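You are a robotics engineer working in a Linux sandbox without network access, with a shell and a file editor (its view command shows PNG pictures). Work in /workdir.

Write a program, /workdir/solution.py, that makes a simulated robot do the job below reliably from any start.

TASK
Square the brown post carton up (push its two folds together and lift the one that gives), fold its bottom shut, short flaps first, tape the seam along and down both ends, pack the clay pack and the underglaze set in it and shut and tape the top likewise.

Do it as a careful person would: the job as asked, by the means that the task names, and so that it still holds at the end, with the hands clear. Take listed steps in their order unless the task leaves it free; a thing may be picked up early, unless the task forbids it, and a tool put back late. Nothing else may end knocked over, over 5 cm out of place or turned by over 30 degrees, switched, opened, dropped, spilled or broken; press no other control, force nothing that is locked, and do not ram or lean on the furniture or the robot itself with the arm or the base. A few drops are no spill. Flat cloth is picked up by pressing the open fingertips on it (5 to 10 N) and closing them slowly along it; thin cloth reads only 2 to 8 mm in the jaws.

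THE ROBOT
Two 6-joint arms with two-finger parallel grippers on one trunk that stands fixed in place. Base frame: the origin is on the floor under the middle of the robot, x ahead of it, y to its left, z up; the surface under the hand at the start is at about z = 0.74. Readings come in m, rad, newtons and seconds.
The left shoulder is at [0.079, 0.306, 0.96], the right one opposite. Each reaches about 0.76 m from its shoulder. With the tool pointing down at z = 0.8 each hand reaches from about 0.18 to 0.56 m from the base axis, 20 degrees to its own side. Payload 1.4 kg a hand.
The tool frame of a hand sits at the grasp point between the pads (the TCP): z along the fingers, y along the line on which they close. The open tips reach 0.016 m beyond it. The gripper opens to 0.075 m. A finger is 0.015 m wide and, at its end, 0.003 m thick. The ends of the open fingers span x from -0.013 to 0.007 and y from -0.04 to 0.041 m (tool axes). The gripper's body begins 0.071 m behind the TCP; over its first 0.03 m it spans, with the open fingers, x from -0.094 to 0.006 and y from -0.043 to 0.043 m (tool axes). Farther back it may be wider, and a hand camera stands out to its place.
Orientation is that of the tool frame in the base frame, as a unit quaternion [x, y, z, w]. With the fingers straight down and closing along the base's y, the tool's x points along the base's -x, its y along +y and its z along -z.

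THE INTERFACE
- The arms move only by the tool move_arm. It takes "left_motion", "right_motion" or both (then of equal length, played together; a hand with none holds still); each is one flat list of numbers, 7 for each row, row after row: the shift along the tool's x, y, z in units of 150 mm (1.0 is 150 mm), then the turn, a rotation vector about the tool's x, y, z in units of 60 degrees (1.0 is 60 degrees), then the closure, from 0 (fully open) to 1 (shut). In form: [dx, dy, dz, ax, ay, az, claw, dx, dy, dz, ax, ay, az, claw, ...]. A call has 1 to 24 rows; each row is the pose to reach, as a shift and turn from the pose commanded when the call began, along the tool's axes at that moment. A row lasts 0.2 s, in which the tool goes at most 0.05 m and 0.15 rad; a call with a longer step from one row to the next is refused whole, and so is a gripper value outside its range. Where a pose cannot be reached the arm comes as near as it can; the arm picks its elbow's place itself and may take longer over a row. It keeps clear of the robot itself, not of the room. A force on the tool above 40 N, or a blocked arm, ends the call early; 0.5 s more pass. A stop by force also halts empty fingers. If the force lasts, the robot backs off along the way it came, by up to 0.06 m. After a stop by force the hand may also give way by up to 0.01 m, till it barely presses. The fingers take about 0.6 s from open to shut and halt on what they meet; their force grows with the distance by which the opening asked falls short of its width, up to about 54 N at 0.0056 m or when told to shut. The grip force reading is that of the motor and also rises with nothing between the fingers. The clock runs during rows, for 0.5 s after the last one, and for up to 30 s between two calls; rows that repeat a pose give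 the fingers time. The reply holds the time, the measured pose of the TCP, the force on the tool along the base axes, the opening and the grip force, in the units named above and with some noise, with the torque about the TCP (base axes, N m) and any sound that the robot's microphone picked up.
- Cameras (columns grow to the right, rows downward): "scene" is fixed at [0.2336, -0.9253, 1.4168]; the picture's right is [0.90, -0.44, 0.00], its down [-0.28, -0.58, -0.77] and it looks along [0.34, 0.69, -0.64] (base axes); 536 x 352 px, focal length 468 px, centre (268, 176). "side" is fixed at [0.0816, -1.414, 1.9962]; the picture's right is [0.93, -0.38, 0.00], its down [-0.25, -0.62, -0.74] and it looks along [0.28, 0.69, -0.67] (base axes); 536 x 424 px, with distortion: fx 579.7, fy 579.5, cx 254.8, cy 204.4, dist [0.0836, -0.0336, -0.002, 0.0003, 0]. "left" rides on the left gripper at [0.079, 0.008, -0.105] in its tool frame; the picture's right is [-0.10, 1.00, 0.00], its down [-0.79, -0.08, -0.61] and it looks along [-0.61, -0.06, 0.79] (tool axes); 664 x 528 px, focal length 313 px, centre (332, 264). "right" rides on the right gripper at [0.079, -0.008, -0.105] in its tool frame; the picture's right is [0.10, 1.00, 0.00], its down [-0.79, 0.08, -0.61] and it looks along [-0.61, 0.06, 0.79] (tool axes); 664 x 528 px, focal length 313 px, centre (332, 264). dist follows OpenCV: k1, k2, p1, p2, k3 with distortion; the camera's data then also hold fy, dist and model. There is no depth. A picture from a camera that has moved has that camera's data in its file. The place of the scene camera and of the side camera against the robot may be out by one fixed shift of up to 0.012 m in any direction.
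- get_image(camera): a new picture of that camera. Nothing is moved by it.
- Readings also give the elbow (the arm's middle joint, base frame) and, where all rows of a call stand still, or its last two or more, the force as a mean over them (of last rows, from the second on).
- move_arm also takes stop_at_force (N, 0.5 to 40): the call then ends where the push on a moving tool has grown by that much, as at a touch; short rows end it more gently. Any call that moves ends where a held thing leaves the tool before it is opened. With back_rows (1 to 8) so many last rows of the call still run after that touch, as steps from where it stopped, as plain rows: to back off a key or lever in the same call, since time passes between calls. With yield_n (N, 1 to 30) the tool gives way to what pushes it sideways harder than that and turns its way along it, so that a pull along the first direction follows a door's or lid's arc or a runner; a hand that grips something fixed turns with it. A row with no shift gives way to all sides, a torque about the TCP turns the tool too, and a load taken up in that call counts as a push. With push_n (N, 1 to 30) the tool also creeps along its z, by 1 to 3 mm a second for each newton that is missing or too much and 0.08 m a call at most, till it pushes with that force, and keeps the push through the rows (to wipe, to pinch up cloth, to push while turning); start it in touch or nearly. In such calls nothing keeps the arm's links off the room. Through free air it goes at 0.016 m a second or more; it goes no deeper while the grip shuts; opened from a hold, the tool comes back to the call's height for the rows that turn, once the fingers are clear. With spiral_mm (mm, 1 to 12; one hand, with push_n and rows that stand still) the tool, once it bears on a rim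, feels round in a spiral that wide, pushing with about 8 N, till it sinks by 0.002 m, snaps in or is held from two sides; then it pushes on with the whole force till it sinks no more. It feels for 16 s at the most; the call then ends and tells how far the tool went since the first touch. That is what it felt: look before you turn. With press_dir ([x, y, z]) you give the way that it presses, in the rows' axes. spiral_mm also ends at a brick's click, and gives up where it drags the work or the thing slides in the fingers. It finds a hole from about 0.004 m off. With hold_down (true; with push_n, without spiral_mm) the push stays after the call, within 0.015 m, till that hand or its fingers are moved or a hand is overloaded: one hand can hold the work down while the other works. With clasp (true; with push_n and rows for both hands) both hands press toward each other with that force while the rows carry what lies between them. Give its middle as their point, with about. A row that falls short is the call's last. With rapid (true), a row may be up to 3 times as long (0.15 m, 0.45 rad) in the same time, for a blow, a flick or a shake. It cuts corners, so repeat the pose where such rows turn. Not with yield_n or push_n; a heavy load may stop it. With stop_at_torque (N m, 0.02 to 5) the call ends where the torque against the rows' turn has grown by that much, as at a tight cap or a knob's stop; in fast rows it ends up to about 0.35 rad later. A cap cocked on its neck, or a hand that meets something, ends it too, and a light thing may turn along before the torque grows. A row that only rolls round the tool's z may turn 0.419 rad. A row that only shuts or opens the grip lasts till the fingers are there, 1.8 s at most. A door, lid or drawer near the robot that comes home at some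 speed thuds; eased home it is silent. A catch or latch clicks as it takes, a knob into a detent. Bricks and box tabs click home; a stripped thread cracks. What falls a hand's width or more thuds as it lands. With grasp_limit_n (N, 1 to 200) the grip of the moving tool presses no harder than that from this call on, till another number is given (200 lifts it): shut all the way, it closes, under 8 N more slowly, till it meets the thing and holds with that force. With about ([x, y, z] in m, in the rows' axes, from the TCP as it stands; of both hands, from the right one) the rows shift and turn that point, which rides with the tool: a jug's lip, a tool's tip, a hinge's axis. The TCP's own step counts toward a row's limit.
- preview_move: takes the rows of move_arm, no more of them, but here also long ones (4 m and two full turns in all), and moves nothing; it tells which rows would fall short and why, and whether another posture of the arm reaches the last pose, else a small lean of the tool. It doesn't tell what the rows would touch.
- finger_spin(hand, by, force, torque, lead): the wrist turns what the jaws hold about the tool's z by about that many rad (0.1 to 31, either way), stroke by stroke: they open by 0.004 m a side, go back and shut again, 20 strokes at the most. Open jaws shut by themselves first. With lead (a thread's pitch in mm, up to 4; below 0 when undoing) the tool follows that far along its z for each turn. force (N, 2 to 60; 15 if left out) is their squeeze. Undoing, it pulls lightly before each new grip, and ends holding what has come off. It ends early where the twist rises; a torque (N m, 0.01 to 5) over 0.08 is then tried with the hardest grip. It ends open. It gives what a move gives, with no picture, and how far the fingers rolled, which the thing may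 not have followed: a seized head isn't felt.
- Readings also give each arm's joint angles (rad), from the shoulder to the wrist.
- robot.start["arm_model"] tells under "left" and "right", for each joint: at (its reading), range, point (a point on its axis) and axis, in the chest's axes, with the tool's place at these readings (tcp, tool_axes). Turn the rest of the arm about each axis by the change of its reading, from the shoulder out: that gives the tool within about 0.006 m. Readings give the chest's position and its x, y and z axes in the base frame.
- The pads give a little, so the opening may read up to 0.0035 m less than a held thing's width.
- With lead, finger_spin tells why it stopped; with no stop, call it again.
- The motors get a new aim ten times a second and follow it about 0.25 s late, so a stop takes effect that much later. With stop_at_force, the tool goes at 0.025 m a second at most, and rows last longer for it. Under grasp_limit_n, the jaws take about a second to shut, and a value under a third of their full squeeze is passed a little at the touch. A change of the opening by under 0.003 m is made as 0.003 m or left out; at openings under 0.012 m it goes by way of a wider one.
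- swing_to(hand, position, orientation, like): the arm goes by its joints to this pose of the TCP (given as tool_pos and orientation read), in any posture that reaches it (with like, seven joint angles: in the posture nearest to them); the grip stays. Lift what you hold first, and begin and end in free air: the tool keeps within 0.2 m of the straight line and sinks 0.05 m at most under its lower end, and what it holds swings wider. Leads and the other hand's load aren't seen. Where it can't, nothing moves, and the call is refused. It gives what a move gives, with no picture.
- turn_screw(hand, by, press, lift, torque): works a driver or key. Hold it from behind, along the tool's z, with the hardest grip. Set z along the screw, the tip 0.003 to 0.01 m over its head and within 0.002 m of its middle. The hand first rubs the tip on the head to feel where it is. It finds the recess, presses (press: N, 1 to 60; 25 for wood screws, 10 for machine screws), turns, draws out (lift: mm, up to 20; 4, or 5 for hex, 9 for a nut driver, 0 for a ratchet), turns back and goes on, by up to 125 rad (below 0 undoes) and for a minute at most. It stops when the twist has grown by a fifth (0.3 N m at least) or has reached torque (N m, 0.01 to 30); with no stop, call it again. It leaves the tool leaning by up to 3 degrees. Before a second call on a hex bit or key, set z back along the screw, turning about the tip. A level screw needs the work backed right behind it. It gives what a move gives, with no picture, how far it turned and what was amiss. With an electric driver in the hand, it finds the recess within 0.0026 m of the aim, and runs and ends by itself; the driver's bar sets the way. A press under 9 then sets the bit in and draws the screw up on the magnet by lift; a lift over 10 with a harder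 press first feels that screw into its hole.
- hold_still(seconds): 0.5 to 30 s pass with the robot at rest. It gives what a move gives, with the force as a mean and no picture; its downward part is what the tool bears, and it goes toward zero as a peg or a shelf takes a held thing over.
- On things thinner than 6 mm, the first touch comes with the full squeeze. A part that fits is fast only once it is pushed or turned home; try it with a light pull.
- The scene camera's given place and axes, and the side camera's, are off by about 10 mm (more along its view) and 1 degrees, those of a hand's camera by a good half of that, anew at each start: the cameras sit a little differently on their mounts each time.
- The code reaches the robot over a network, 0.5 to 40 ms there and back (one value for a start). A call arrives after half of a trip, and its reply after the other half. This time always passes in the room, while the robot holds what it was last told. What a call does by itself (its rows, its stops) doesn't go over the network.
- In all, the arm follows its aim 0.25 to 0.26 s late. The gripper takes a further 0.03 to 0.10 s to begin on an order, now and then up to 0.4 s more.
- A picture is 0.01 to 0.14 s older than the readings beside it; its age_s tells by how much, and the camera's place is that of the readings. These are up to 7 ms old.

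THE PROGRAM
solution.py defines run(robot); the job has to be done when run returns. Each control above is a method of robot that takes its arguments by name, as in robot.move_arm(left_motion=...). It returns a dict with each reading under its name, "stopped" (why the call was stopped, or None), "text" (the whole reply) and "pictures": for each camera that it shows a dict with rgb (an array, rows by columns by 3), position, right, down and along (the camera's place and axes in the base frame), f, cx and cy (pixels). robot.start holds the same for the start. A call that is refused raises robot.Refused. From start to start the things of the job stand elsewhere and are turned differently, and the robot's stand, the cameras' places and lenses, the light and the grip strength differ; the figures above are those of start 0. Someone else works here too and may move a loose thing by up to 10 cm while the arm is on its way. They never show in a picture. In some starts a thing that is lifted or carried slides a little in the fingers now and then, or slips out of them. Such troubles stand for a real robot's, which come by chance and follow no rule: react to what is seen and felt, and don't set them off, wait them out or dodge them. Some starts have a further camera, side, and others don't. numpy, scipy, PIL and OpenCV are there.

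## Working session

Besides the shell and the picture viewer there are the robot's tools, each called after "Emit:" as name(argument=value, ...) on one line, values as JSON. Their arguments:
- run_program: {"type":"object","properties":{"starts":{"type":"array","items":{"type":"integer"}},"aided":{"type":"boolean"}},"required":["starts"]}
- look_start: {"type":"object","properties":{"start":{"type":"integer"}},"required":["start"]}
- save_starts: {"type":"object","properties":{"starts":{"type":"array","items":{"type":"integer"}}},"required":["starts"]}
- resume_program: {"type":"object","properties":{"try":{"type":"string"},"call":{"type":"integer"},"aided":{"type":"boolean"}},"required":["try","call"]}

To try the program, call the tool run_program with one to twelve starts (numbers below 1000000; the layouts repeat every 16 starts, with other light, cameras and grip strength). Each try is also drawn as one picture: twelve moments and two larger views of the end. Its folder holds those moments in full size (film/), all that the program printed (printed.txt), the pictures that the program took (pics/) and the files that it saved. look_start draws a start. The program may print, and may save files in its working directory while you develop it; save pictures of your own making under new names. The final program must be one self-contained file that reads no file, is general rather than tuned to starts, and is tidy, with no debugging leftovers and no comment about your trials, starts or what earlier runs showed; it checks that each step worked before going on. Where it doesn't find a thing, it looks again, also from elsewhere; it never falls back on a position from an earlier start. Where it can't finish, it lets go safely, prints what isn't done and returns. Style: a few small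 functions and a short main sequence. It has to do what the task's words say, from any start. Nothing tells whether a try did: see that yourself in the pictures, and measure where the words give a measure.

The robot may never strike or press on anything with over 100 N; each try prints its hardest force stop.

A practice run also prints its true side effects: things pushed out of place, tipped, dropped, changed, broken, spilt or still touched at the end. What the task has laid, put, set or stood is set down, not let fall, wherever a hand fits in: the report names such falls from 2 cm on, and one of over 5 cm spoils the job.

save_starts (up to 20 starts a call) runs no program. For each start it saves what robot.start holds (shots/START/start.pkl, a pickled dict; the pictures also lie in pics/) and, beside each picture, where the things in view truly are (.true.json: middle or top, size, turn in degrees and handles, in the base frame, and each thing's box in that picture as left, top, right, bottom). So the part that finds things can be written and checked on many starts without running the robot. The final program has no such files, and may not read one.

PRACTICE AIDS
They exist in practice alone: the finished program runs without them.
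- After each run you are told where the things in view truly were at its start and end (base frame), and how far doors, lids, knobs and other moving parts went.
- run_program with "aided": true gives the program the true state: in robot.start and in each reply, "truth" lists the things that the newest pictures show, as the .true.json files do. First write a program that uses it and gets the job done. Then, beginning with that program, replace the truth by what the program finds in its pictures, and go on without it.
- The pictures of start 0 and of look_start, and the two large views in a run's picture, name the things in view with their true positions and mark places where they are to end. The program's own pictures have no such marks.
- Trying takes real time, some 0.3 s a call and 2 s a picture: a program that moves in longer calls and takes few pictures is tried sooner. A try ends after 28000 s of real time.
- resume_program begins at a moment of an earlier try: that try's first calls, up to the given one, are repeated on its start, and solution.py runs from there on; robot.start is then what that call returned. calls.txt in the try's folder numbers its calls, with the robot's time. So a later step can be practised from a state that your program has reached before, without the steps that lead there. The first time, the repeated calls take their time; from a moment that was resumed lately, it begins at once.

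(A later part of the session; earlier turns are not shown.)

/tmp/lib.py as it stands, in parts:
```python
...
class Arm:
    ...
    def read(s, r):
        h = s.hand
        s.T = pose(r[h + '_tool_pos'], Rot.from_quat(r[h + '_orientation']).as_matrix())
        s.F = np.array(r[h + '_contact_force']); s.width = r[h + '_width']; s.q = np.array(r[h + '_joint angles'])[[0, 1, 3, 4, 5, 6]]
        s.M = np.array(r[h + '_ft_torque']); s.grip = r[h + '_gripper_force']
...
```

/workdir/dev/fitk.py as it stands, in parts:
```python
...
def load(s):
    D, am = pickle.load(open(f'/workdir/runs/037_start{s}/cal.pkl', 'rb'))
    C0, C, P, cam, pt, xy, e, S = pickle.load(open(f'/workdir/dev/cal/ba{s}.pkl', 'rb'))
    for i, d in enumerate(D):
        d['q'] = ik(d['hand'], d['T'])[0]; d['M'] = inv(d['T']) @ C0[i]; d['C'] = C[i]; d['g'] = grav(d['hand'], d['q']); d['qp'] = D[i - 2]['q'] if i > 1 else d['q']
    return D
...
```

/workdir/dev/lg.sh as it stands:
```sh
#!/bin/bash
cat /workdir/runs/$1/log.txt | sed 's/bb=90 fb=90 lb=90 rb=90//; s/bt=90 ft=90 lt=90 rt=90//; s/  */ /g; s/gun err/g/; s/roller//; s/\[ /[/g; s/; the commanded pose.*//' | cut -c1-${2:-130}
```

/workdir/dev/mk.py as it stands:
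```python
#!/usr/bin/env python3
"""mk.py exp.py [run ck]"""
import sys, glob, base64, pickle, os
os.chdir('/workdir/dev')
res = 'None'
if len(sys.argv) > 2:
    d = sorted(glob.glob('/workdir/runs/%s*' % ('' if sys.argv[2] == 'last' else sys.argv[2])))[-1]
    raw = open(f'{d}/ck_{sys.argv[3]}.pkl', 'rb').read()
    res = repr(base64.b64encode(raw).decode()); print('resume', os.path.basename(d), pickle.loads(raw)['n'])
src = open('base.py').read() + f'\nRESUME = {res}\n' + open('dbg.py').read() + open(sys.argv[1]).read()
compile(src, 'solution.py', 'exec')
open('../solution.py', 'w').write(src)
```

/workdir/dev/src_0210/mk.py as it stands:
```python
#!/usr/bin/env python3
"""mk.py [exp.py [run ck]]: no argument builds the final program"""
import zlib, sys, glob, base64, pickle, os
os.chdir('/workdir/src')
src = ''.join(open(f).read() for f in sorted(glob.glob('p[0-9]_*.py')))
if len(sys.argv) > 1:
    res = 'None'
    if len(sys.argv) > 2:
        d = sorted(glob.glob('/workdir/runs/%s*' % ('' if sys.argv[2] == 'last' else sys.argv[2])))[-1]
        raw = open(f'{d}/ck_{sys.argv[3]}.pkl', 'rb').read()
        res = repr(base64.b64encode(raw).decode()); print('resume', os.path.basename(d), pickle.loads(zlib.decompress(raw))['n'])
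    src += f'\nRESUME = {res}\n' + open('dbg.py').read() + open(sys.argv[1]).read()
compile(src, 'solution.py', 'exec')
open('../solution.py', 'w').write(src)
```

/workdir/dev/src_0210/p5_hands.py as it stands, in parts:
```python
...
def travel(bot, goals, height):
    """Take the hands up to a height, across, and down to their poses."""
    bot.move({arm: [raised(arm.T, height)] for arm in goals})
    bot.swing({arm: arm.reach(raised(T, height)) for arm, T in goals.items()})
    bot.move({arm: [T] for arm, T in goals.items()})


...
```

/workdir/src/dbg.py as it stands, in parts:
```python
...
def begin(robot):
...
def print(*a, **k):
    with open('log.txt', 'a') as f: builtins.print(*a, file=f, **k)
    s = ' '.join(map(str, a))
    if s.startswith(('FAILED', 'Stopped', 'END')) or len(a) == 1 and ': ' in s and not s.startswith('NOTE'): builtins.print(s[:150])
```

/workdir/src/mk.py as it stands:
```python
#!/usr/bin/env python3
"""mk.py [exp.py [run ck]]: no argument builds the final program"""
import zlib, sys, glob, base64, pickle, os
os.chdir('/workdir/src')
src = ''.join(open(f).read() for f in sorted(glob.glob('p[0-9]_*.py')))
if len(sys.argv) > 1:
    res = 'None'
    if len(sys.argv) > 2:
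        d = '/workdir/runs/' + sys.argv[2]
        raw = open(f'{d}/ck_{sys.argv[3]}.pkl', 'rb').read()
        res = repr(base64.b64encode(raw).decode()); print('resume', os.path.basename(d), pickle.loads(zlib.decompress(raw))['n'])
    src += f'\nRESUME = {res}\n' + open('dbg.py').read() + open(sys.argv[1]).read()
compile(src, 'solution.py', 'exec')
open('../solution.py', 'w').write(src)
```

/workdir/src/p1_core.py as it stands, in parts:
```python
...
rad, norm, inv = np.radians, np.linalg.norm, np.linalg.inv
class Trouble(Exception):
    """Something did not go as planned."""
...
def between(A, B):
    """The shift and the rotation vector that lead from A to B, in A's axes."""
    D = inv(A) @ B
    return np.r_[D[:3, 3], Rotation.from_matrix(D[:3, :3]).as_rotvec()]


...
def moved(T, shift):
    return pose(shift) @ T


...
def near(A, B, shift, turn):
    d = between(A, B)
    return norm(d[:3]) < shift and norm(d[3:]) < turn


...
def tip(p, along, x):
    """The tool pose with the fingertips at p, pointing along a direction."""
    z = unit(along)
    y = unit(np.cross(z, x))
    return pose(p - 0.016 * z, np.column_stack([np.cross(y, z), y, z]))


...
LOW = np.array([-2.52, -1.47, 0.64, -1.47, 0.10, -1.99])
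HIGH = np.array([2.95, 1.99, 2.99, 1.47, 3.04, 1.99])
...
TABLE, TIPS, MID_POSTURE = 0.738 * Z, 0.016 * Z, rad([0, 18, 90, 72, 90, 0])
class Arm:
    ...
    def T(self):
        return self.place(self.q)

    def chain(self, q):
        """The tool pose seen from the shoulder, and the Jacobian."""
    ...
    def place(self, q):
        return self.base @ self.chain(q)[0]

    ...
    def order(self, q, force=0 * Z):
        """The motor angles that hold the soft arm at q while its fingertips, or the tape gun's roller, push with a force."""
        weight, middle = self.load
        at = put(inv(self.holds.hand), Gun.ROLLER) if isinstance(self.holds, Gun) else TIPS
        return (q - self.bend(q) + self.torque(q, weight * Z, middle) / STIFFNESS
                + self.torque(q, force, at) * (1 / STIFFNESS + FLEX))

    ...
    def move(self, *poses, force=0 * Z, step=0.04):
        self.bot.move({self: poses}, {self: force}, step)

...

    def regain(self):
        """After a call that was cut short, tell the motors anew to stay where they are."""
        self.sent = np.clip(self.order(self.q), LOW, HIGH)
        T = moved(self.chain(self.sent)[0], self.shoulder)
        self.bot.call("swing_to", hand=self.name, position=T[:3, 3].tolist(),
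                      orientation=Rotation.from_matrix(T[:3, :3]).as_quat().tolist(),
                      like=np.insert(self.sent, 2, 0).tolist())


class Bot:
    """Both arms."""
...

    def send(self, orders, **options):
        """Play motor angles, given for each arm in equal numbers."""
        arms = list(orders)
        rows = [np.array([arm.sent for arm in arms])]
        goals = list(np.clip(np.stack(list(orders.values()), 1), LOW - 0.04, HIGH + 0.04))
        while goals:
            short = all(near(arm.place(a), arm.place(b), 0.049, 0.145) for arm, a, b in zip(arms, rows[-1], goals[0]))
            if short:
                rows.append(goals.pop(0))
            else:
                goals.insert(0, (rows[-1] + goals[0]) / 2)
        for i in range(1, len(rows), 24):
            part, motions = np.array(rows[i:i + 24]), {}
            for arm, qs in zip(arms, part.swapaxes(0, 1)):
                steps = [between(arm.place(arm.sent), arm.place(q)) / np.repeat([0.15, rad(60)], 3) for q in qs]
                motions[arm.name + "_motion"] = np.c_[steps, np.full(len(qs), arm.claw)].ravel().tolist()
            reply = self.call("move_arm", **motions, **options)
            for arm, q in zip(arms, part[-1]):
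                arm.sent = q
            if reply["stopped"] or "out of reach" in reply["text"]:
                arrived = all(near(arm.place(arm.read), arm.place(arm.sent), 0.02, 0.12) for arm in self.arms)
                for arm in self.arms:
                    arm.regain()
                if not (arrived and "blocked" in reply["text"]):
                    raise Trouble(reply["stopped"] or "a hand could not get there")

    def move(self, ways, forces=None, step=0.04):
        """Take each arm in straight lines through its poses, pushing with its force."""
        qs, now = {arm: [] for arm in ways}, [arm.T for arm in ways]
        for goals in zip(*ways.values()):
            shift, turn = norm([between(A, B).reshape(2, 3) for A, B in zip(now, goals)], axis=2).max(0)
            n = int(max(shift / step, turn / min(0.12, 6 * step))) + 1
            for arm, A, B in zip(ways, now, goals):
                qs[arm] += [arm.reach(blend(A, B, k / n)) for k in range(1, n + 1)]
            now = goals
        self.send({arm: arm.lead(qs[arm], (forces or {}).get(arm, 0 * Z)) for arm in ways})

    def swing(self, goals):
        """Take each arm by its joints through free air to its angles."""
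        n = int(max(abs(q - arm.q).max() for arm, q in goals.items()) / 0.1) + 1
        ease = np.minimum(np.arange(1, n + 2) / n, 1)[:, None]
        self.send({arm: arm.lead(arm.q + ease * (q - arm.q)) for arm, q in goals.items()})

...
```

Emit:
resume_program(try="086_start3", call=301, aided=true)

```text
start 3: the program ran to its end; ended at 537 s after 31 calls; force stops 0; side effects: post carton back bottom is still touched; post carton front bottom is still touched; post gun is still touched; picture: runs/092_start3/film.png
truly, at the start (base frame, m): brown post carton middle [0.525, -0.16, 0.742], turned -90.0 degrees; clay pack middle [0.399, 0.032, 0.757], turned 96.0 degrees; brown post carton inside top [0.48, -0.16, 0.818], turned -90.0 degrees; underglaze set middle [0.585, 0.172, 0.758], turned 21.0 degrees; brown post carton back bottom flap middle [0.436, -0.31, 0.751], turned to 0.0 degrees (shut 90.0, open 0.0); brown post carton front bottom flap middle [0.436, -0.16, 0.742], turned to 0.0 degrees (shut 90.0, open 0.0); brown post carton left bottom flap middle [0.44, -0.125, 0.748], turned to 0.0 degrees (shut 90.0, open 0.0); brown post carton back wall middle [0.525, -0.31, 0.751], turned to 178.0 degrees (shut 90.0, open 0.0); brown post carton left wall middle [0.525, -0.125, 0.748], turned to 2.0 degrees (shut 90.0, open 0.0); brown post carton back top flap middle [0.614, -0.31, 0.751], turned to 0.0 degrees (shut 90.0, open 0.0); brown post carton front top flap middle [0.614, -0.16, 0.742], turned to 0.0 degrees (shut 90.0, open 0.0); brown post carton left top flap middle [0.61, -0.125, 0.748], turned to 0.0 degrees (shut 90.0, open 0.0); red tape gun middle [0.554, -0.581, 0.769], turned 10.0 degrees
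truly, at the end (base frame, m): brown post carton middle [0.385, -0.018, 0.866], turned -90.0 degrees; clay pack middle [0.403, 0.249, 0.757], turned 90.0 degrees; brown post carton inside top [0.461, -0.019, 0.911], turned -90.0 degrees; underglaze set middle [0.501, 0.25, 0.758], turned -90.0 degrees; brown post carton left bottom flap middle [0.462, 0.054, 0.914], turned to 88.8 degrees (shut 90.0, open 0.0); brown post carton back bottom flap middle [0.504, -0.021, 0.933], turned to 66.0 degrees (shut 90.0, open 0.0); brown post carton front bottom flap middle [0.421, -0.018, 0.929], turned to 72.3 degrees (shut 90.0, open 0.0); brown post carton left wall middle [0.462, 0.092, 0.866], turned to 89.2 degrees (shut 90.0, open 0.0); red tape gun middle [0.463, -0.327, 0.888], turned 95.0 degrees; brown post carton back wall middle [0.538, -0.021, 0.866], turned to 90.8 degrees (shut 90.0, open 0.0); brown post carton right bottom flap middle [0.462, -0.093, 0.914], turned to 88.5 degrees (shut 90.0, open 0.0); brown post carton left top flap middle [0.462, 0.092, 0.782], turned to 0.0 degrees (shut 90.0, open 0.0); brown post carton back top flap middle [0.538, -0.021, 0.778], turned to 1.3 degrees (shut 90.0, open 0.0); brown post carton front top flap middle [0.385, -0.018, 0.778], turned to 1.1 degrees (shut 90.0, open 0.0); carton leaflet middle [0.839, -0.36, 0.873], turned -90.0 degrees; mould leaflet middle [0.861, 0.085, 0.873], turned 90.0 degrees
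truly, parts that move: brown post carton back bottom flap turns from 90 (shut) to 0 (open) degrees: 0 at the start, -10.4 to 90.3 on the way, 66 at the end; brown post carton front bottom flap turns from 90 (shut) to 0 (open) degrees: 0 at the start, -2.5 to 90.3 on the way, 72.3 at the end; brown post carton left bottom flap turns from 90 (shut) to 0 (open) degrees: 0 at the start, 0 to 143 on the way, 88.8 at the end; brown post carton back wall turns from 90 (shut) to 0 (open) degrees: 178 at the start, 47.6 to 178 on the way, 90.8 at the end; brown post carton left wall turns from 90 (shut) to 0 (open) degrees: 2 at the start, 2 to 132.4 on the way, 89.2 at the end; brown post carton back top flap turns from 90 (shut) to 0 (open) degrees: 0 at the start, -0.1 to 3.6 on the way, 1.3 at the end; brown post carton front top flap turns from 90 (shut) to 0 (open) degrees: 0 at the start, -0.1 to 5.7 on the way, 1.1 at the end; brown post carton left top flap turns from 90 (shut) to 0 (open) degrees: 0 at the start, 0 to 0 on the way, 0 at the end
time: 535.2 | left_tool_pos: [0.4625, 0.0504, 0.9496] | left_orientation: [0.616, 0.604, -0.354, 0.362] | left_contact_force: [0.3, -1.2, 2.4] | left_
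FAILED lay_strip stopped in row 24 (right hand): the arm was blocked; the commanded pose is now the measured one
```

```bash
cd /workdir; dev/lg.sh 092_start3 400
```

```text
CK short 301 t 0
fit 303 tape g 1 f0.86 s0.63 [489 -482 29] y47 err [5 0 0] y 45.0 
held L [462 50 182] F[1 0 14] R [281 -501 310] F[-1 0 -1] lw=89 | [0.385, -0.018, 0.866] y-90 t90 
fit 319 tape g 1 f0.96 s0.74 [489 -483 27] y46 err [5 -1 -2] y 45.0 
327 move_arm 3 read [-48. 41. 90. 39. 71. 88.] sent0 [-47. 47. 92. 31. 72. 89.] F [0.9, 1.1, -4.9] None
 goal [-48. 40. 89. 40. 68. 88.] order(q) [-48. 40. 89. 40. 67. 88.]
328 move_arm 1 read [-48. 39. 88. 45. 71. 88.] sent0 [-48. 40. 89. 40. 68. 88.] F [1.9, -1.9, -5.0] None
 goal [-48. 37. 87. 46. 67. 88.] order(q) [-48. 37. 88. 46. 67. 88.]
NOTE 329 stopped in row 24 (right hand): the arm was blocked
329 move_arm 24 read [-10. -15. 134. -3. 84. 21.] sent0 [-48. 37. 87. 46. 67. 88.] F [-0.2, 0.2, -2.5] stopped in row 24 (right hand): the arm was blocked
time: 535.2 | left_tool_pos: [0.4625, 0.0504, 0.9496] | left_orientation: [0.616, 0.604, -0.354, 0.362] | left_contact_force: [0.3, -1.2, 2.4] | left_ft_torque: [-0.09, 0.02, 0.0] | left_width: 0.0531 | left_gripper_force: 0.7 | left_joint angles: [0.304, 0.475, 0.0, 1.578, 0.595, 0.586, -1.018] | left_elbow: [0.194, 0.2579, 1.195] | right_tool_p
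 L [466 39 199] F[0 -1 2] R [473 -335 210] F[0 0 -2] bb=72 fb=76 lb=89 lw=89 | [0.385, -0.018, 0.866] y-90 t90 
331 swing_to 0 read [-10. -15. 134. -3. 84. 21.] sent0 [-10. -18. 133. -13. 83. 21.] F [0.7, -0.4, -2.5] None
332 swing_to 0 read [-10. -15. 134. -3. 84. 21.] sent0 [-10. -16. 133. -7. 84. 22.] F [0.2, 0.3, -2.8] None
 goal [-4. -27. 141. -23. 86. 10.] order(q) [-10. -16. 133. -6. 84. 22.]
FAILED lay_strip stopped in row 24 (right hand): the arm was blocked
```

```bash
cd /workdir/src; cat > /tmp/e.py <<'EOF'
s = open('p1_core.py').read()
a = s.index('    def send(self'); b = s.index('    def move(self, ways')
s = s[:a] + '''    def play(self, rows, **options):
        """Play rows of motor angles in one call. An arm that only sags under its load may be told as blocked."""
        motions = {}
        for arm, qs in rows.items():
            steps = [between(arm.place(arm.sent), arm.place(q)) / np.repeat([0.15, rad(60)], 3) for q in qs]
            motions[arm.name + "_motion"] = np.c_[steps, np.full(len(qs), arm.claw)].ravel().tolist()
        reply = self.call("move_arm", **motions, **options)
        for arm, qs in rows.items():
            arm.sent = qs[-1]
        if reply["stopped"] or "out of reach" in reply["text"]:
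            arrived = all(near(arm.place(arm.read), arm.place(arm.sent), *np.array([0.02, 0.12]) * (1 + 0.6 * arm.load[0]))
                          for arm in rows)
            for arm in self.arms:
                arm.regain()
            if not (arrived and "blocked" in reply["text"]):
                raise Trouble(reply["stopped"] or "a hand could not get there")

    def send(self, orders, **options):
        """Go through motor angles, given for each arm in equal numbers, in rows and calls that are short enough."""
        goals = list(np.clip(np.stack(list(orders.values()), 1), LOW - 0.04, HIGH + 0.04))
        while goals:
            rows = [np.array([arm.sent for arm in orders])]
            while goals and len(rows) <= 24:
                if all(near(arm.place(a), arm.place(b), 0.049, 0.145) for arm, a, b in zip(orders, rows[-1], goals[0])):
                    rows.append(goals.pop(0))
                else:
                    goals.insert(0, (rows[-1] + goals[0]) / 2)
            self.play(dict(zip(orders, np.swapaxes(rows[1:], 0, 1))), **options)

''' + s[b:]
open('p1_core.py', 'w').write(s)
EOF
python3 /tmp/e.py
cat > x5.py <<'EOF'
_play = Bot.play
def play(s, rows, **k):
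    R = s.right
    if R in rows and R.holds:
        goal = rows[R][-1]; _c = s.call
        def call(tool, **a):
            r = _c(tool, **a)
            if tool == 'move_arm':
                d = between(R.place(R.read), R.place(goal)); print('  ', s.robot.n, len(rows[R]), 'mm', round(norm(d[:3]) * 1000), 'deg', np.degrees(norm(d[3:])).round(1), np.degrees(goal - R.read).round(), r['right_contact_force'], r['stopped'] or '')
            return r
        s.call = call
        try: return _play(s, rows, **k)
        finally: del s.call
    return _play(s, rows, **k)
Bot.play = play
def run(robot):
    b = begin(robot); steps(b, lay_strip)
EOF
python3 mk.py x5.py 086_start3 short_301
```

```text
resume 086_start3 301
```

Emit:
resume_program(try="086_start3", call=301, aided=true)

```text
start 3: the program ran to its end; ended at 540 s after 32 calls; force stops 0; side effects: post carton back bottom is still touched; post carton front bottom is still touched; post gun is still touched; picture: runs/093_start3/film.png
truly, at the start (base frame, m): brown post carton middle [0.525, -0.16, 0.742], turned -90.0 degrees; clay pack middle [0.399, 0.032, 0.757], turned 96.0 degrees; brown post carton inside top [0.48, -0.16, 0.818], turned -90.0 degrees; underglaze set middle [0.585, 0.172, 0.758], turned 21.0 degrees; brown post carton back bottom flap middle [0.436, -0.31, 0.751], turned to 0.0 degrees (shut 90.0, open 0.0); brown post carton front bottom flap middle [0.436, -0.16, 0.742], turned to 0.0 degrees (shut 90.0, open 0.0); brown post carton left bottom flap middle [0.44, -0.125, 0.748], turned to 0.0 degrees (shut 90.0, open 0.0); brown post carton back wall middle [0.525, -0.31, 0.751], turned to 178.0 degrees (shut 90.0, open 0.0); brown post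 carton left wall middle [0.525, -0.125, 0.748], turned to 2.0 degrees (shut 90.0, open 0.0); brown post carton back top flap middle [0.614, -0.31, 0.751], turned to 0.0 degrees (shut 90.0, open 0.0); brown post carton front top flap middle [0.614, -0.16, 0.742], turned to 0.0 degrees (shut 90.0, open 0.0); brown post carton left top flap middle [0.61, -0.125, 0.748], turned to 0.0 degrees (shut 90.0, open 0.0); red tape gun middle [0.554, -0.581, 0.769], turned 10.0 degrees
truly, at the end (base frame, m): brown post carton middle [0.385, -0.018, 0.866], turned -91.0 degrees; clay pack middle [0.403, 0.249, 0.757], turned 90.0 degrees; underglaze set middle [0.501, 0.25, 0.758], turned -90.0 degrees; brown post carton left bottom flap middle [0.462, 0.054, 0.914], turned to 88.6 degrees (shut 90.0, open 0.0); brown post carton back bottom flap middle [0.505, -0.021, 0.935], turned to 61.7 degrees (shut 90.0, open 0.0); brown post carton front bottom flap middle [0.421, -0.018, 0.931], turned to 68.6 degrees (shut 90.0, open 0.0); red tape gun middle [0.446, -0.311, 0.915], turned 104.0 degrees; brown post carton left wall middle [0.463, 0.092, 0.866], turned to 89.1 degrees (shut 90.0, open 0.0); brown post carton back wall middle [0.539, -0.021, 0.866], turned to 90.9 degrees (shut 90.0, open 0.0); brown post carton right bottom flap middle [0.462, -0.093, 0.914], turned to 88.3 degrees (shut 90.0, open 0.0); brown post carton left top flap middle [0.463, 0.092, 0.782], turned to 0.0 degrees (shut 90.0, open 0.0); brown post carton right wall middle [0.461, -0.131, 0.866], turned to 89.1 degrees (shut 90.0, open 0.0); brown post carton back top flap middle [0.538, -0.021, 0.778], turned to 1.4 degrees (shut 90.0, open 0.0); brown post carton front top flap middle [0.386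, -0.018, 0.778], turned to 1.2 degrees (shut 90.0, open 0.0); brown post carton right top flap middle [0.461, -0.131, 0.782], turned to -0.0 degrees (shut 90.0, open 0.0); carton leaflet middle [0.839, -0.36, 0.873], turned -90.0 degrees
truly, parts that move: brown post carton back bottom flap turns from 90 (shut) to 0 (open) degrees: 0 at the start, 0 to 90.3 on the way, 61.7 at the end; brown post carton front bottom flap turns from 90 (shut) to 0 (open) degrees: 0 at the start, 0 to 90.3 on the way, 68.6 at the end; brown post carton left bottom flap turns from 90 (shut) to 0 (open) degrees: 0 at the start, 0 to 90 on the way, 88.6 at the end; brown post carton back wall turns from 90 (shut) to 0 (open) degrees: 178 at the start, 90.8 to 178 on the way, 90.9 at the end; brown post carton left wall turns from 90 (shut) to 0 (open) degrees: 2 at the start, 2 to 89.2 on the way, 89.1 at the end; brown post carton back top flap turns from 90 (shut) to 0 (open) degrees: 0 at the start, 0 to 1.4 on the way, 1.4 at the end; brown post carton front top flap turns from 90 (shut) to 0 (open) degrees: 0 at the start, 0 to 1.3 on the way, 1.2 at the end; brown post carton left top flap turns from 90 (shut) to 0 (open) degrees: 0 at the start, 0 to 0 on the way, 0 at the end
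FAILED lay_strip stopped in row 5 (right hand): the arm was blocked; the commanded pose is now the measured one
```

```bash
cd /workdir; dev/lg.sh 093_start3 150
```

```text
CK short 301 t 0
fit 303 tape g 1 f0.85 s0.63 [488 -481 29] y47 err [4 1 0] y 45.0 
held L [461 51 182] F[0 0 14] R [282 -502 310] F[0 1 -1] lw=89 | [0.385, -0.018, 0.866] y-91 t90 
fit 319 tape g 1 f0.96 s0.73 [489 -482 28] y46 err [5 0 -1] y 45.0 
 326 3 mm 28 deg 4.5 [0. -2. -1. 1. -4. -0.] [2.4, -1.7, -5.6] 
 327 1 mm 28 deg 4.6 [0. -2. -1. 1. -4. 0.] [0.2, -0.6, -5.3] 
NOTE 328 stopped in row 24 (right hand): the arm was blocked
 328 24 mm 61 deg 12.2 [1. -2. -1. -9. -1. 1.] [0.0, 0.0, -3.3] stopped in row 24 (right hand): the arm was blocked
NOTE 331 stopped in row 5 (right hand): the arm was blocked
 331 5 mm 73 deg 14.6 [0. -2. -2. -10. -0. -0.] [0.1, 0.0, -2.7] stopped in row 5 (right hand): the arm was blocked
FAILED lay_strip stopped in row 5 (right hand): the arm was blocked
```

```bash
cd /workdir/src; cat > /tmp/e.py <<'EOF'
s = open('p1_core.py').read()
a = s.index('            arrived = all('); b = s.index('    def send(self')
s = s[:a] + '''            sagged = "blocked" in reply["text"] and all(
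                near(arm.place(arm.read), arm.place(arm.sent), 0.12, 0.4) for arm in rows)
            for arm in self.arms:
                arm.regain(arm.sent if sagged else arm.order(arm.q))
            if not sagged:
                raise Trouble(reply["stopped"] or "a hand could not get there")

''' + s[b:]
s = s.replace('''    def regain(self):
        """After a call that was cut short, tell the motors anew to stay where they are."""
        self.sent = np.clip(self.order(self.q), LOW, HIGH)
''', '''    def regain(self, order):
        """After a call that was cut short, tell the motors anew where to be."""
        self.sent = np.clip(order, LOW, HIGH)
''').replace("An arm that only sags under its load may be told as blocked.", "A soft arm that only gives under its load may count as blocked.")
open('p1_core.py', 'w').write(s)
EOF
python3 /tmp/e.py; sed -i 's/steps(b, lay_strip)/look(b, b.carton); steps(b, tape_seam)/' x5.py; python3 mk.py x5.py 086_start3 short_301
```

```text
resume 086_start3 301
```

Emit:
resume_program(try="086_start3", call=301, aided=true)

```text
start 3: the program ran to its end; ended at 1115 s after 441 calls; force stops 0; side effects: none; picture: runs/094_start3/film.png
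truly, at the start (base frame, m): brown post carton middle [0.525, -0.16, 0.742], turned -90.0 degrees; clay pack middle [0.399, 0.032, 0.757], turned 96.0 degrees; brown post carton inside top [0.48, -0.16, 0.818], turned -90.0 degrees; underglaze set middle [0.585, 0.172, 0.758], turned 21.0 degrees; brown post carton back bottom flap middle [0.436, -0.31, 0.751], turned to 0.0 degrees (shut 90.0, open 0.0); brown post carton front bottom flap middle [0.436, -0.16, 0.742], turned to 0.0 degrees (shut 90.0, open 0.0); brown post carton left bottom flap middle [0.44, -0.125, 0.748], turned to 0.0 degrees (shut 90.0, open 0.0); brown post carton back wall middle [0.525, -0.31, 0.751], turned to 178.0 degrees (shut 90.0, open 0.0); brown post carton left wall middle [0.525, -0.125, 0.748], turned to 2.0 degrees (shut 90.0, open 0.0); brown post carton back top flap middle [0.614, -0.31, 0.751], turned to 0.0 degrees (shut 90.0, open 0.0); brown post carton front top flap middle [0.614, -0.16, 0.742], turned to 0.0 degrees (shut 90.0, open 0.0); brown post carton left top flap middle [0.61, -0.125, 0.748], turned to 0.0 degrees (shut 90.0, open 0.0); red tape gun middle [0.554, -0.581, 0.769], turned 10.0 degrees
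truly, at the end (base frame, m): brown post carton middle [0.388, 0.058, 0.866], turned -90.0 degrees; clay pack middle [0.403, 0.249, 0.757], turned 90.0 degrees; brown post carton inside top [0.465, 0.058, 0.911], turned -90.0 degrees; underglaze set middle [0.501, 0.25, 0.758], turned -90.0 degrees; brown post carton right bottom flap middle [0.466, -0.018, 0.914], turned to 88.3 degrees (shut 90.0, open 0.0); brown post carton left bottom flap middle [0.465, 0.13, 0.914], turned to 88.3 degrees (shut 90.0, open 0.0); brown post carton right wall middle [0.464, -0.056, 0.866], turned to 88.5 degrees (shut 90.0, open 0.0); brown post carton left wall middle [0.466, 0.168, 0.866], turned to 88.5 degrees (shut 90.0, open 0.0); brown post carton front bottom flap middle [0.419, 0.058, 0.94], turned to 53.3 degrees (shut 90.0, open 0.0); brown post carton left top flap middle [0.466, 0.168, 0.782], turned to -0.0 degrees (shut 90.0, open 0.0); brown post carton right top flap middle [0.464, -0.056, 0.782], turned to 0.4 degrees (shut 90.0, open 0.0); brown post carton back bottom flap middle [0.511, 0.054, 0.94], turned to 53.3 degrees (shut 90.0, open 0.0); brown post carton front top flap middle [0.389, 0.058, 0.778], turned to 1.2 degrees (shut 90.0, open 0.0); brown post carton back wall middle [0.542, 0.053, 0.866], turned to 91.5 degrees (shut 90.0, open 0.0)
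truly, parts that move: brown post carton back bottom flap turns from 90 (shut) to 0 (open) degrees: 0 at the start, 0 to 90.3 on the way, 53.3 at the end; brown post carton front bottom flap turns from 90 (shut) to 0 (open) degrees: 0 at the start, 0 to 90.3 on the way, 53.3 at the end; brown post carton left bottom flap turns from 90 (shut) to 0 (open) degrees: 0 at the start, 0 to 90.5 on the way, 88.3 at the end; brown post carton back wall turns from 90 (shut) to 0 (open) degrees: 178 at the start, 90.7 to 178 on the way, 91.5 at the end; brown post carton left wall turns from 90 (shut) to 0 (open) degrees: 2 at the start, 2 to 89.3 on the way, 88.5 at the end; brown post carton back top flap turns from 90 (shut) to 0 (open) degrees: 0 at the start, 0 to 1.7 on the way, 1.2 at the end; brown post carton front top flap turns from 90 (shut) to 0 (open) degrees: 0 at the start, 0 to 1.5 on the way, 1.2 at the end; brown post carton left top flap turns from 90 (shut) to 0 (open) degrees: 0 at the start, 0 to 0 on the way, -0 at the end
taping: stopped in row 3 (right hand): the arm was blocked; the commanded pose is now the measured one
taping: stopped in row 5 (right hand): the held thing left the tool; the commanded pose is now the measured one
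taping: stopped in row 1 (right hand): the held thing left the tool; the commanded pose is now the measured one
taping: stopped in row 3 (right hand): the arm was blocked; the commanded pose is now the measured one
taping: stopped in row 3 (right hand): the arm was blocked; the commanded pose is now the measured one
taping: stopped in row 3 (right hand): the arm was blocked; the commanded pose is now the measured one
FAILED tape_seam taping did not work
```

```bash
cd /workdir; dev/lg.sh 094_start3 130 | grep -v "^NOTE.*blocked" | head -70
```

```text
fit 304 carton 1 f0.97 s0.72 [463 -18 127] y-90 err [2 0 1] y -90.0 [91 51 96 54 95 0 0 0 0]
 true bb=53 fb=53 lb=88 rb=88 lw=89 | [0.384, -0.018, 0.866] y-90 t90 
CK short 304 t 498
fit 306 tape g 1 f0.87 s0.65 [490 -483 29] y47 err [6 -1 0] y 45.0 
held L [462 53 182] F[-1 0 14] R [281 -504 307] F[1 1 -1] lw=89 | [0.385, -0.018, 0.866] y-91 t90 
fit 322 tape g 1 f0.95 s0.74 [488 -483 29] y46 err [4 -1 0] y 45.0 
 331 3 mm 29 deg 4.4 [0. -2. -1. 1. -4. -0.] [-1.6, 2.8, -3.7] 
 332 1 mm 29 deg 4.5 [-0. -2. -1. 1. -4. -0.] [-0.6, 0.6, -5.6] 
 333 24 mm 60 deg 11.7 [0. -3. -1. -8. -1. 1.] [0.1, 0.1, -3.0] stopped in row 24 (right hand): the arm was blocked
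 336 5 mm 70 deg 14.4 [0. -2. -1. -11. -0. -0.] [-0.8, -0.3, -2.7] stopped in row 5 (right hand): the arm was blocked
 339 3 mm 69 deg 12.5 [1. -2. -3. -8. 1. -0.] [-0.3, -0.6, -3.1] stopped in row 3 (right hand): the arm was blocked
 342 4 mm 70 deg 13.7 [0. -2. -2. -10. 1. 0.] [-0.1, -0.6, -3.3] stopped in row 4 (right hand): the arm was blocked
[0 0 0] [0.128 -0.06 ]  [130 -4 -72] F [0. -0. -6.] L [463 53 181] [0 -1 15] g None 
 345 3 mm 107 deg 23.7 [2. -3. -3. -13. -5. 7.] [0.3, -0.8, -2.6] stopped in row 3 (right hand): the arm was blocked
taping: stopped in row 3 (right hand): the arm was blocked
 348 6 mm 58 deg 11.4 [0. -2. -2. -8. 1. -0.] [0.4, -1.0, -2.6] stopped in row 6 (right hand): the arm was blocked
 351 7 mm 26 deg 5.5 [0. -1. -1. -4. 1. 0.] [-1.3, -0.7, -7.6] 
 352 1 mm 29 deg 6.2 [0. -1. -1. -4. 0. 0.] [-1.3, -0.3, -6.3] 
 353 24 mm 19 deg 5.1 [-0. -0. -1. 0. -5. 1.] [1.2, -2.3, -3.2] 
 354 2 mm 21 deg 5.3 [-0. -1. -1. 0. -5. 1.] [-1.9, 2.1, -4.9] 
 355 5 mm 21 deg 4.8 [-0. -1. -1. 1. -5. -0.] [-0.8, 1.9, -2.8] 
 356 2 mm 19 deg 4.8 [-0. -1. 0. 1. -5. 0.] [0.6, -1.0, -3.3] 
 357 1 mm 28 deg 5.3 [-0. -2. 0. 1. -5. 0.] [2.3, -3.0, -4.5] 
 358 1 mm 36 deg 6.1 [-0. -3. -1. 0. -5. 0.] [-1.2, 1.3, -4.6] 
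 359 1 mm 34 deg 5.7 [-0. -3. -0. 0. -5. 0.] [1.5, 0.2, -5.1] 
 360 5 mm 11 deg 1.4 [0. 1. -0. 0. 0. -0.] [-1.2, 0.4, 2.6] 
 361 1 mm 3 deg 0.4 [0. 0. 0. 0. 0. -0.] [-0.6, -3.3, 0.7] 
 362 6 mm 1 deg 0.2 [0. 0. -1. 0. 0. -0.] [-0.5, 0.3, -0.3] 
fit 372 carton 1 f0.97 s0.76 [464 -1 127] y-90 err [2 1 1] y -91.0 [91 51 96 54 95 0 0 0 0]
 true bb=53 fb=53 lb=88 rb=88 lw=89 | [0.386, -0.001, 0.866] y-91 t90 
fit 375 carton 1 f0.98 s0.79 [464 -2 127] y-91 err [2 0 1] y -91.0 [90 52 96 55 95 0 0 0 0]
 true bb=53 fb=53 lb=88 rb=88 lw=89 | [0.386, -0.001, 0.866] y-91 t90 
CK short_375 375 t 593
fit 377 tape g 1 f0.84 s0.67 [489 -482 29] y47 err [4 0 0] y 45.0 
held L [464 67 182] F[2 0 15] R [279 -498 309] F[1 0 0] lw=89 | [0.385, -0.001, 0.866] y-91 t90 
fit 392 tape g 1 f0.96 s0.75 [489 -484 26] y46 err [4 -2 -3] y 45.0 
 400 3 mm 28 deg 4.5 [-0. -2. -1. 0. -4. -0.] [-0.1, 2.3, -5.2] 
 401 1 mm 26 deg 4.5 [-0. -2. -1. 1. -4. -0.] [1.1, -1.6, -4.9] 
 402 24 mm 62 deg 12.0 [0. -2. -2. -8. -1. 1.] [0.3, 0.7, -2.6] stopped in row 24 (right hand): the arm was blocked
NOTE 405 stopped in row 5 (right hand): the held thing left the tool
 405 5 mm 4 deg 1.2 [0. -0. 0. -1. -1. -0.] [-0.7, 0.1, -0.8] stopped in row 5 (right hand): the held thing left the tool
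taping: stopped in row 5 (right hand): the held thing left the tool
 408 6 mm 11 deg 1.9 [0. -1. -0. -1. -0. 0.] [0.1, -0.2, 0.0] stopped in row 6 (right hand): the arm was blocked
fit 419 carton 1 f0.97 s0.71 [466 8 127] y-91 err [3 -1 1] y -91.0 [90 52 96 55 95 0 0 0 0]
 true bb=53 fb=53 lb=88 rb=88 lw=88 | [0.387, 0.011, 0.866] y-91 t90 
fit 422 carton 1 f0.97 s0.77 [465 10 127] y-91 err [2 1 1] y -91.0 [89 51 96 55 95 0 0 0 0]
 true bb=53 fb=53 lb=88 rb=88 lw=88 | [0.387, 0.011, 0.866] y-91 t90 
CK short_422 422 t 654
found 3 tape gun [623. -257. 29.] y 132.0 up [0. 0. 1.] true None None None
LEAN ('right', 433) (27.8, 0.7, [0.69, -0.31, 0.13], [3.0, 84.0, -8.0, 104.0, 90.0, -129.0])
fit 435 tape g 1 f0.94 s0.70 [618 -255 26] y128 err [3 3 -3] y 128.0 
LEAN ('right', 435) (22.1, 0.6, [0.68, -0.31, 0.07], [3.0, 85.0, 1.0, 94.0, 90.0, -125.0])
LEAN ('right', 436) (22.1, 0.6, [0.68, -0.31, 0.08], [3.0, 85.0, 1.0, 94.0, 90.0, -125.0])
LEAN ('right', 437) (22.1, 0.6, [0.68, -0.31, 0.08], [3.0, 85.0, 1.0, 94.0, 90.0, -125.0])
LEAN ('right', 438) (22.1, 0.6, [0.68, -0.31, 0.08], [3.0, 85.0, 1.0, 94.0, 90.0, -125.0])
LEAN ('right', 439) (21.3, 0.6, [0.68, -0.31, 0.03], [3.0, 88.0, 4.0, 87.0, 90.0, -125.0])
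LEAN ('right', 440) (21.3, 0.6, [0.68, -0.31, 0.03], [3.0, 88.0, 4.0, 87.0, 90.0, -125.0])
LEAN ('right', 441) (21.3, 0.6, [0.68, -0.31, 0.03], [3.0, 88.0, 4.0, 87.0, 90.0, -125.0])
LEAN ('right', 442) (21.3, 0.6, [0.68, -0.31, 0.03], [3.0, 88.0, 4.0, 87.0, 90.0, -125.0])
 445 4 mm 35 deg 4.6 [0. -2. -1. -1. -1. 0.] [4.8, 0.3, -4.2] 
 446 1 mm 34 deg 4.4 [0. -3. -0. -1. -0. 0.] [4.1, 0.6, -3.9] 
 447 17 mm 20 deg 2.6 [-0. -2. -0. 0. -0. 0.] [1.6, -0.9, -4.8] 
 448 1 mm 20 deg 2.9 [0. -2. -0. -0. -1. -0.] [3.0, -2.2, -4.8] 
 449 2 mm 5 deg 1.1 [0. -0. -0. 0. -1. -0.] [-2.8, 1.0, -4.0] 
 450 1 mm 11 deg 1.9 [0. -1. -1. -0. -1. -0.] [-2.4, 1.2, -4.3] 
 451 1 mm 15 deg 2.3 [-0. -2. -0. -0. -1. -0.] [3.9, -2.1, -4.5] 
 452 1 mm 16 deg 2.4 [-0. -2. -0. 0. -1. -0.] [3.1, -1.7, -5.0] 
 453 5 mm 7 deg 0.6 [-0. 1. -1. -1. -1. -0.] [-2.2, 1.9, 1.9] 
 454 1 mm 2 deg 0.5 [0. 0. 0. -0. -0. 0.] [3.9, -1.2, 0.2] 
 455 6 mm 1 deg 0.2 [-0. 0. -0. 0. -0. 0.] [0.1, -0.1, -0.1] 
```

```bash
cd /workdir/src; cat > x5.py <<'EOF'
def run(robot):
    b = begin(robot); R = b.right
    _c = b.call; flag = []
    def call(tool, **a):
        r = _c(tool, **a)
        if r['stopped']: flag.append(tool)
        return r
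    b.call = call
    def disc(): return (R.T[:3, 3] + TABLE - R.chain(R.sent)[0][:3, 3] - R.shoulder) * 1000
    def go(q, tag='', **k):
        flag.clear()
        try:
            if k: b.send({R: [rad(q)]}, **k)
            else: b.swing({R: rad(q)})
        except Trouble as e: flag.append(str(e)[:40])
        print(tag, np.degrees(R.read).round(), 'true-sent', disc().round(), round(norm(disc())), flag, k)
    for w in 50, 35, 20, 10, 0, -10:
        go([-4, -26, 140, w, 86, 10])
    go([-4, -26, 140, -11, 86, 10], 'one')
    go([-4, -26, 140, -20, 86, 10], stop_at_force=40)
    go([-4, -26, 140, -22, 86, 10], yield_n=30)
    go([-4, -26, 140, -20, 86, 10], rapid=True)
    go([-4, -26, 140, -22, 86, 10], stop_at_torque=5)
    go([-4, -26, 140, -22, 86, 10], grasp_limit_n=200)
    for q in [-4, -10, 120, -10, 86, 10], [-4, 10, 100, -10, 86, 10], [-4, 10, 80, -10, 86, 10], [-4, 10, 60, -10, 86, 10], [-4, 10, 60, 30, 86, 10]:
        go(q)
EOF
python3 mk.py x5.py 086_start3 short_301
```

```text
resume 086_start3 301
```

Emit:
resume_program(try="086_start3", call=301)

```text
start 3: the program ran to its end; ended at 530 s after 27 calls; force stops 0; side effects: none; picture: runs/095_start3/film.png
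truly, at the start (base frame, m): brown post carton middle [0.525, -0.16, 0.742], turned -90.0 degrees; clay pack middle [0.399, 0.032, 0.757], turned 96.0 degrees; brown post carton inside top [0.48, -0.16, 0.818], turned -90.0 degrees; underglaze set middle [0.585, 0.172, 0.758], turned 21.0 degrees; brown post carton back bottom flap middle [0.436, -0.31, 0.751], turned to 0.0 degrees (shut 90.0, open 0.0); brown post carton front bottom flap middle [0.436, -0.16, 0.742], turned to 0.0 degrees (shut 90.0, open 0.0); brown post carton left bottom flap middle [0.44, -0.125, 0.748], turned to 0.0 degrees (shut 90.0, open 0.0); brown post carton back wall middle [0.525, -0.31, 0.751], turned to 178.0 degrees (shut 90.0, open 0.0); brown post carton left wall middle [0.525, -0.125, 0.748], turned to 2.0 degrees (shut 90.0, open 0.0); brown post carton back top flap middle [0.614, -0.31, 0.751], turned to 0.0 degrees (shut 90.0, open 0.0); brown post carton front top flap middle [0.614, -0.16, 0.742], turned to 0.0 degrees (shut 90.0, open 0.0); brown post carton left top flap middle [0.61, -0.125, 0.748], turned to 0.0 degrees (shut 90.0, open 0.0); red tape gun middle [0.554, -0.581, 0.769], turned 10.0 degrees
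truly, at the end (base frame, m): brown post carton middle [0.384, -0.018, 0.866], turned -90.0 degrees; clay pack middle [0.403, 0.249, 0.757], turned 90.0 degrees; underglaze set middle [0.501, 0.25, 0.758], turned -90.0 degrees; brown post carton left bottom flap middle [0.461, 0.054, 0.915], turned to 87.7 degrees (shut 90.0, open 0.0); brown post carton left wall middle [0.462, 0.092, 0.866], turned to 89.2 degrees (shut 90.0, open 0.0); brown post carton front bottom flap middle [0.415, -0.018, 0.94], turned to 53.2 degrees (shut 90.0, open 0.0); brown post carton left top flap middle [0.462, 0.092, 0.782], turned to 0.0 degrees (shut 90.0, open 0.0); brown post carton back bottom flap middle [0.507, -0.021, 0.94], turned to 53.1 degrees (shut 90.0, open 0.0); brown post carton front top flap middle [0.385, -0.018, 0.778], turned to 1.3 degrees (shut 90.0, open 0.0); brown post carton right bottom flap middle [0.461, -0.093, 0.914], turned to 88.2 degrees (shut 90.0, open 0.0); brown post carton back wall middle [0.538, -0.021, 0.866], turned to 90.8 degrees (shut 90.0, open 0.0)
truly, parts that move: brown post carton back bottom flap turns from 90 (shut) to 0 (open) degrees: 0 at the start, 0 to 53.1 on the way, 53.1 at the end; brown post carton front bottom flap turns from 90 (shut) to 0 (open) degrees: 0 at the start, 0 to 53.2 on the way, 53.2 at the end; brown post carton left bottom flap turns from 90 (shut) to 0 (open) degrees: 0 at the start, 0 to 87.7 on the way, 87.7 at the end; brown post carton back wall turns from 90 (shut) to 0 (open) degrees: 178 at the start, 90.8 to 178 on the way, 90.8 at the end; brown post carton left wall turns from 90 (shut) to 0 (open) degrees: 2 at the start, 2 to 89.2 on the way, 89.2 at the end; brown post carton back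 top flap turns from 90 (shut) to 0 (open) degrees: 0 at the start, 0 to 0.7 on the way, 0.7 at the end; brown post carton front top flap turns from 90 (shut) to 0 (open) degrees: 0 at the start, 0 to 1.3 on the way, 1.3 at the end; brown post carton left top flap turns from 90 (shut) to 0 (open) degrees: 0 at the start, 0 to 0 on the way, 0 at the end
```

```bash
cd /workdir; dev/lg.sh 095_start3 150 | grep -v "^NOTE.*blocked" | head -70
```

```text
 [-4. -25. 139. 41. 88. 12.] true-sent [-2. 2. -15.] 15 [] {}
 [-4. -25. 139. 25. 88. 12.] true-sent [1. 1. -30.] 30 [] {}
 [-4. -25. 140. 10. 89. 12.] true-sent [5. 0. -40.] 40 [] {}
 [-4. -25. 139. 1. 88. 12.] true-sent [9. 1. -54.] 55 [] {}
 [-4. -25. 139. -10. 88. 12.] true-sent [18. 1. -51.] 54 [] {}
 [-4. -25. 139. -20. 88. 12.] true-sent [27. -2. -62.] 67 ['move_arm'] {}
one [-4. -25. 139. -21. 88. 12.] true-sent [28. -1. -57.] 64 [] {}
 [-4. -25. 140. -21. 86. 10.] true-sent [29. -3. -54.] 61 [] {'stop_at_force': 40}
 [-4. -25. 140. -22. 86. 10.] true-sent [28. -3. -58.] 65 [] {'yield_n': 30}
 [-4. -26. 140. -20. 86. 10.] true-sent [27. -3. -56.] 62 [] {'rapid': True}
 [-4. -26. 140. -22. 86. 10.] true-sent [28. -2. -59.] 65 ['move_arm'] {'stop_at_torque': 5}
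 [-4. -26. 140. -22. 86. 10.] true-sent [28. -1. -59.] 65 ['move_arm'] {'grasp_limit_n': 200}
 [-4. -9. 119. -20. 88. 12.] true-sent [30. -1. -57.] 65 [] {}
 [-4. 11. 99. -20. 88. 12.] true-sent [30. -4. -54.] 62 [] {}
 [-4. 10. 78. -19. 88. 12.] true-sent [52. -5. -65.] 84 ['move_arm'] {}
 [-4. 10. 59. -20. 88. 12.] true-sent [67. -5. -55.] 86 ['move_arm'] {}
 [-4. 10. 60. 20. 88. 12.] true-sent [31. -4. -55.] 63 [] {}
```

```bash
cd /workdir/src; python3 - <<'EOF'
s = open('x5.py').read()
a = s.index('    for w in 50')
s = s[:a] + '''    go([-4, 10, 60, 30, 86, 10])
    for w, k in (-10, dict(yield_n=30)), (-12, dict(rapid=True)), (-10, dict(stop_at_force=40)), (-12, dict(yield_n=30)):
        t = b.robot.t; go([-4, 10, 60, w, 86, 10], **k); print(b.robot.t - t)
    go([-4, 10, 60, 50, 86, 10])
    L = b.left; L.claw = 1.0; P = tip([0.42, 0.15, 0.0], [0, -0.82, -0.57], -Z)
    travel(b, {L: moved(P, 0.02 * Z)}, 0.3)
    for f in 5, 10, 13, 16, 19, 22, 25:
        flag.clear(); L.move(P, force=-f * Z)
        d = (L.T[:3, 3] + TABLE - L.chain(L.sent)[0][:3, 3] - L.shoulder) * 1000
        print(f, d.round(), round(norm(d)), flag, b.robot.last['left_contact_force'])
'''
open('x5.py', 'w').write(s)
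EOF
python3 mk.py x5.py 086_start3 short_301
```

```text
resume 086_start3 301
```

Emit:
resume_program(try="086_start3", call=301)

```text
start 3: the program crashed; ended at 523 s after 20 calls; force stops 1, the hardest at 40 N; side effects: post clay is still touched; picture: runs/096_start3/film.png
truly, at the start (base frame, m): brown post carton middle [0.525, -0.16, 0.742], turned -90.0 degrees; clay pack middle [0.399, 0.032, 0.757], turned 96.0 degrees; brown post carton inside top [0.48, -0.16, 0.818], turned -90.0 degrees; underglaze set middle [0.585, 0.172, 0.758], turned 21.0 degrees; brown post carton back bottom flap middle [0.436, -0.31, 0.751], turned to 0.0 degrees (shut 90.0, open 0.0); brown post carton front bottom flap middle [0.436, -0.16, 0.742], turned to 0.0 degrees (shut 90.0, open 0.0); brown post carton left bottom flap middle [0.44, -0.125, 0.748], turned to 0.0 degrees (shut 90.0, open 0.0); brown post carton back wall middle [0.525, -0.31, 0.751], turned to 178.0 degrees (shut 90.0, open 0.0); brown post carton left wall middle [0.525, -0.125, 0.748], turned to 2.0 degrees (shut 90.0, open 0.0); brown post carton back top flap middle [0.614, -0.31, 0.751], turned to 0.0 degrees (shut 90.0, open 0.0); brown post carton front top flap middle [0.614, -0.16, 0.742], turned to 0.0 degrees (shut 90.0, open 0.0); brown post carton left top flap middle [0.61, -0.125, 0.748], turned to 0.0 degrees (shut 90.0, open 0.0); red tape gun middle [0.554, -0.581, 0.769], turned 10.0 degrees
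truly, at the end (base frame, m): brown post carton middle [0.384, -0.018, 0.866], turned -90.0 degrees; clay pack middle [0.403, 0.247, 0.757], turned 90.0 degrees; underglaze set middle [0.501, 0.25, 0.758], turned -90.0 degrees; brown post carton left top flap middle [0.462, 0.092, 0.782], turned to 0.0 degrees (shut 90.0, open 0.0); brown post carton left wall middle [0.462, 0.092, 0.866], turned to 89.2 degrees (shut 90.0, open 0.0); brown post carton front top flap middle [0.385, -0.018, 0.778], turned to 1.3 degrees (shut 90.0, open 0.0); brown post carton left bottom flap middle [0.461, 0.054, 0.915], turned to 87.7 degrees (shut 90.0, open 0.0); brown post carton back top flap middle [0.537, -0.021, 0.778], turned to 0.7 degrees (shut 90.0, open 0.0); brown post carton back wall middle [0.538, -0.021, 0.866], turned to 90.8 degrees (shut 90.0, open 0.0); brown post carton front bottom flap middle [0.415, -0.018, 0.94], turned to 53.2 degrees (shut 90.0, open 0.0); brown post carton back bottom flap middle [0.507, -0.021, 0.94], turned to 53.1 degrees (shut 90.0, open 0.0); brown post carton right top flap middle [0.46, -0.131, 0.782], turned to -0.0 degrees (shut 90.0, open 0.0); brown post carton right bottom flap middle [0.461, -0.093, 0.914], turned to 88.2 degrees (shut 90.0, open 0.0); brown post carton right wall middle [0.46, -0.131, 0.866], turned to 89.2 degrees (shut 90.0, open 0.0)
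truly, parts that move: brown post carton back bottom flap turns from 90 (shut) to 0 (open) degrees: 0 at the start, 0 to 53.1 on the way, 53.1 at the end; brown post carton front bottom flap turns from 90 (shut) to 0 (open) degrees: 0 at the start, 0 to 53.2 on the way, 53.2 at the end; brown post carton left bottom flap turns from 90 (shut) to 0 (open) degrees: 0 at the start, 0 to 87.7 on the way, 87.7 at the end; brown post carton back wall turns from 90 (shut) to 0 (open) degrees: 178 at the start, 90.8 to 178 on the way, 90.8 at the end; brown post carton left wall turns from 90 (shut) to 0 (open) degrees: 2 at the start, 2 to 89.2 on the way, 89.2 at the end; brown post carton back top flap turns from 90 (shut) to 0 (open) degrees: 0 at the start, 0 to 0.7 on the way, 0.7 at the end; brown post carton front top flap turns from 90 (shut) to 0 (open) degrees: 0 at the start, 0 to 1.3 on the way, 1.3 at the end; brown post carton left top flap turns from 90 (shut) to 0 (open) degrees: 0 at the start, 0 to 0 on the way, 0 at the end
Traceback (most recent call last):
  File "solution.py", line 1628, in run
    flag.clear(); L.move(P, force=-f * Z)
                  ~~~~~~^^^^^^^^^^^^^^^^^
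  File "solution.py", line 220, in move
    self.bot.move({self: poses}, {self: force}, step)
    ~~~~~~~~~~~~~^^^^^^^^^^^^^^^^^^^^^^^^^^^^^^^^^^^^
  File "solution.py", line 293, in move
    self.send({arm: arm.lead(qs[arm], (forces or {}).get(arm, 0 * Z)) for arm in ways})
    ~~~~~~~~~^^^^^^^^^^^^^^^^^^^^^^^^^^^^^^^^^^^^^^^^^^^^^^^^^^^^^^^^^^^^^^^^^^^^^^^^^^
  File "solution.py", line 1546, in _logsend
    LEAN.clear(); return _send(s, orders, **kw)
                         ~~~~~^^^^^^^^^^^^^^^^^
  File "solution.py", line 282, in send
    self.play(dict(zip(orders, np.swapaxes(rows[1:], 0, 1))), **options)
    ~~~~~~~~~^^^^^^^^^^^^^^^^^^^^^^^^^^^^^^^^^^^^^^^^^^^^^^^^^^^^^^^^^^^
  File "solution.py", line 270, in play
    raise Trouble(reply["stopped"] or "a hand could not get there")
<run_path>.Trouble: stopped in row 1 (left hand): the force on the tool passed its limit at 40 N (the readings are from after the stop); the commanded pose is now the measured one
```

```bash
cd /workdir; dev/lg.sh 096_start3 150 | grep -v "^NOTE.*blocked" | head -70
```

```text
 [-4. 10. 59. 20. 89. 12.] true-sent [30. -2. -55.] 63 [] {}
 [-4. 10. 60. -10. 86. 10.] true-sent [61. -5. -63.] 88 ['move_arm'] {'yield_n': 30}
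3.5
 [-4. 10. 60. -11. 86. 10.] true-sent [61. -4. -62.] 87 ['move_arm'] {'rapid': True}
2.6999999999999886
 [-4. 10. 61. -11. 86. 10.] true-sent [61. -4. -62.] 87 ['move_arm'] {'stop_at_force': 40}
2.8999999999999773
 [-4. 10. 60. -11. 86. 10.] true-sent [62. -5. -63.] 88 ['move_arm'] {'yield_n': 30}
2.8000000000000114
 [-4. 11. 59. 40. 88. 12.] true-sent [18. 2. -46.] 49 [] {}
NOTE 319 stopped in row 1 (left hand): the force on the tool passed its limit at 40 N (the readings are from after the stop)
```

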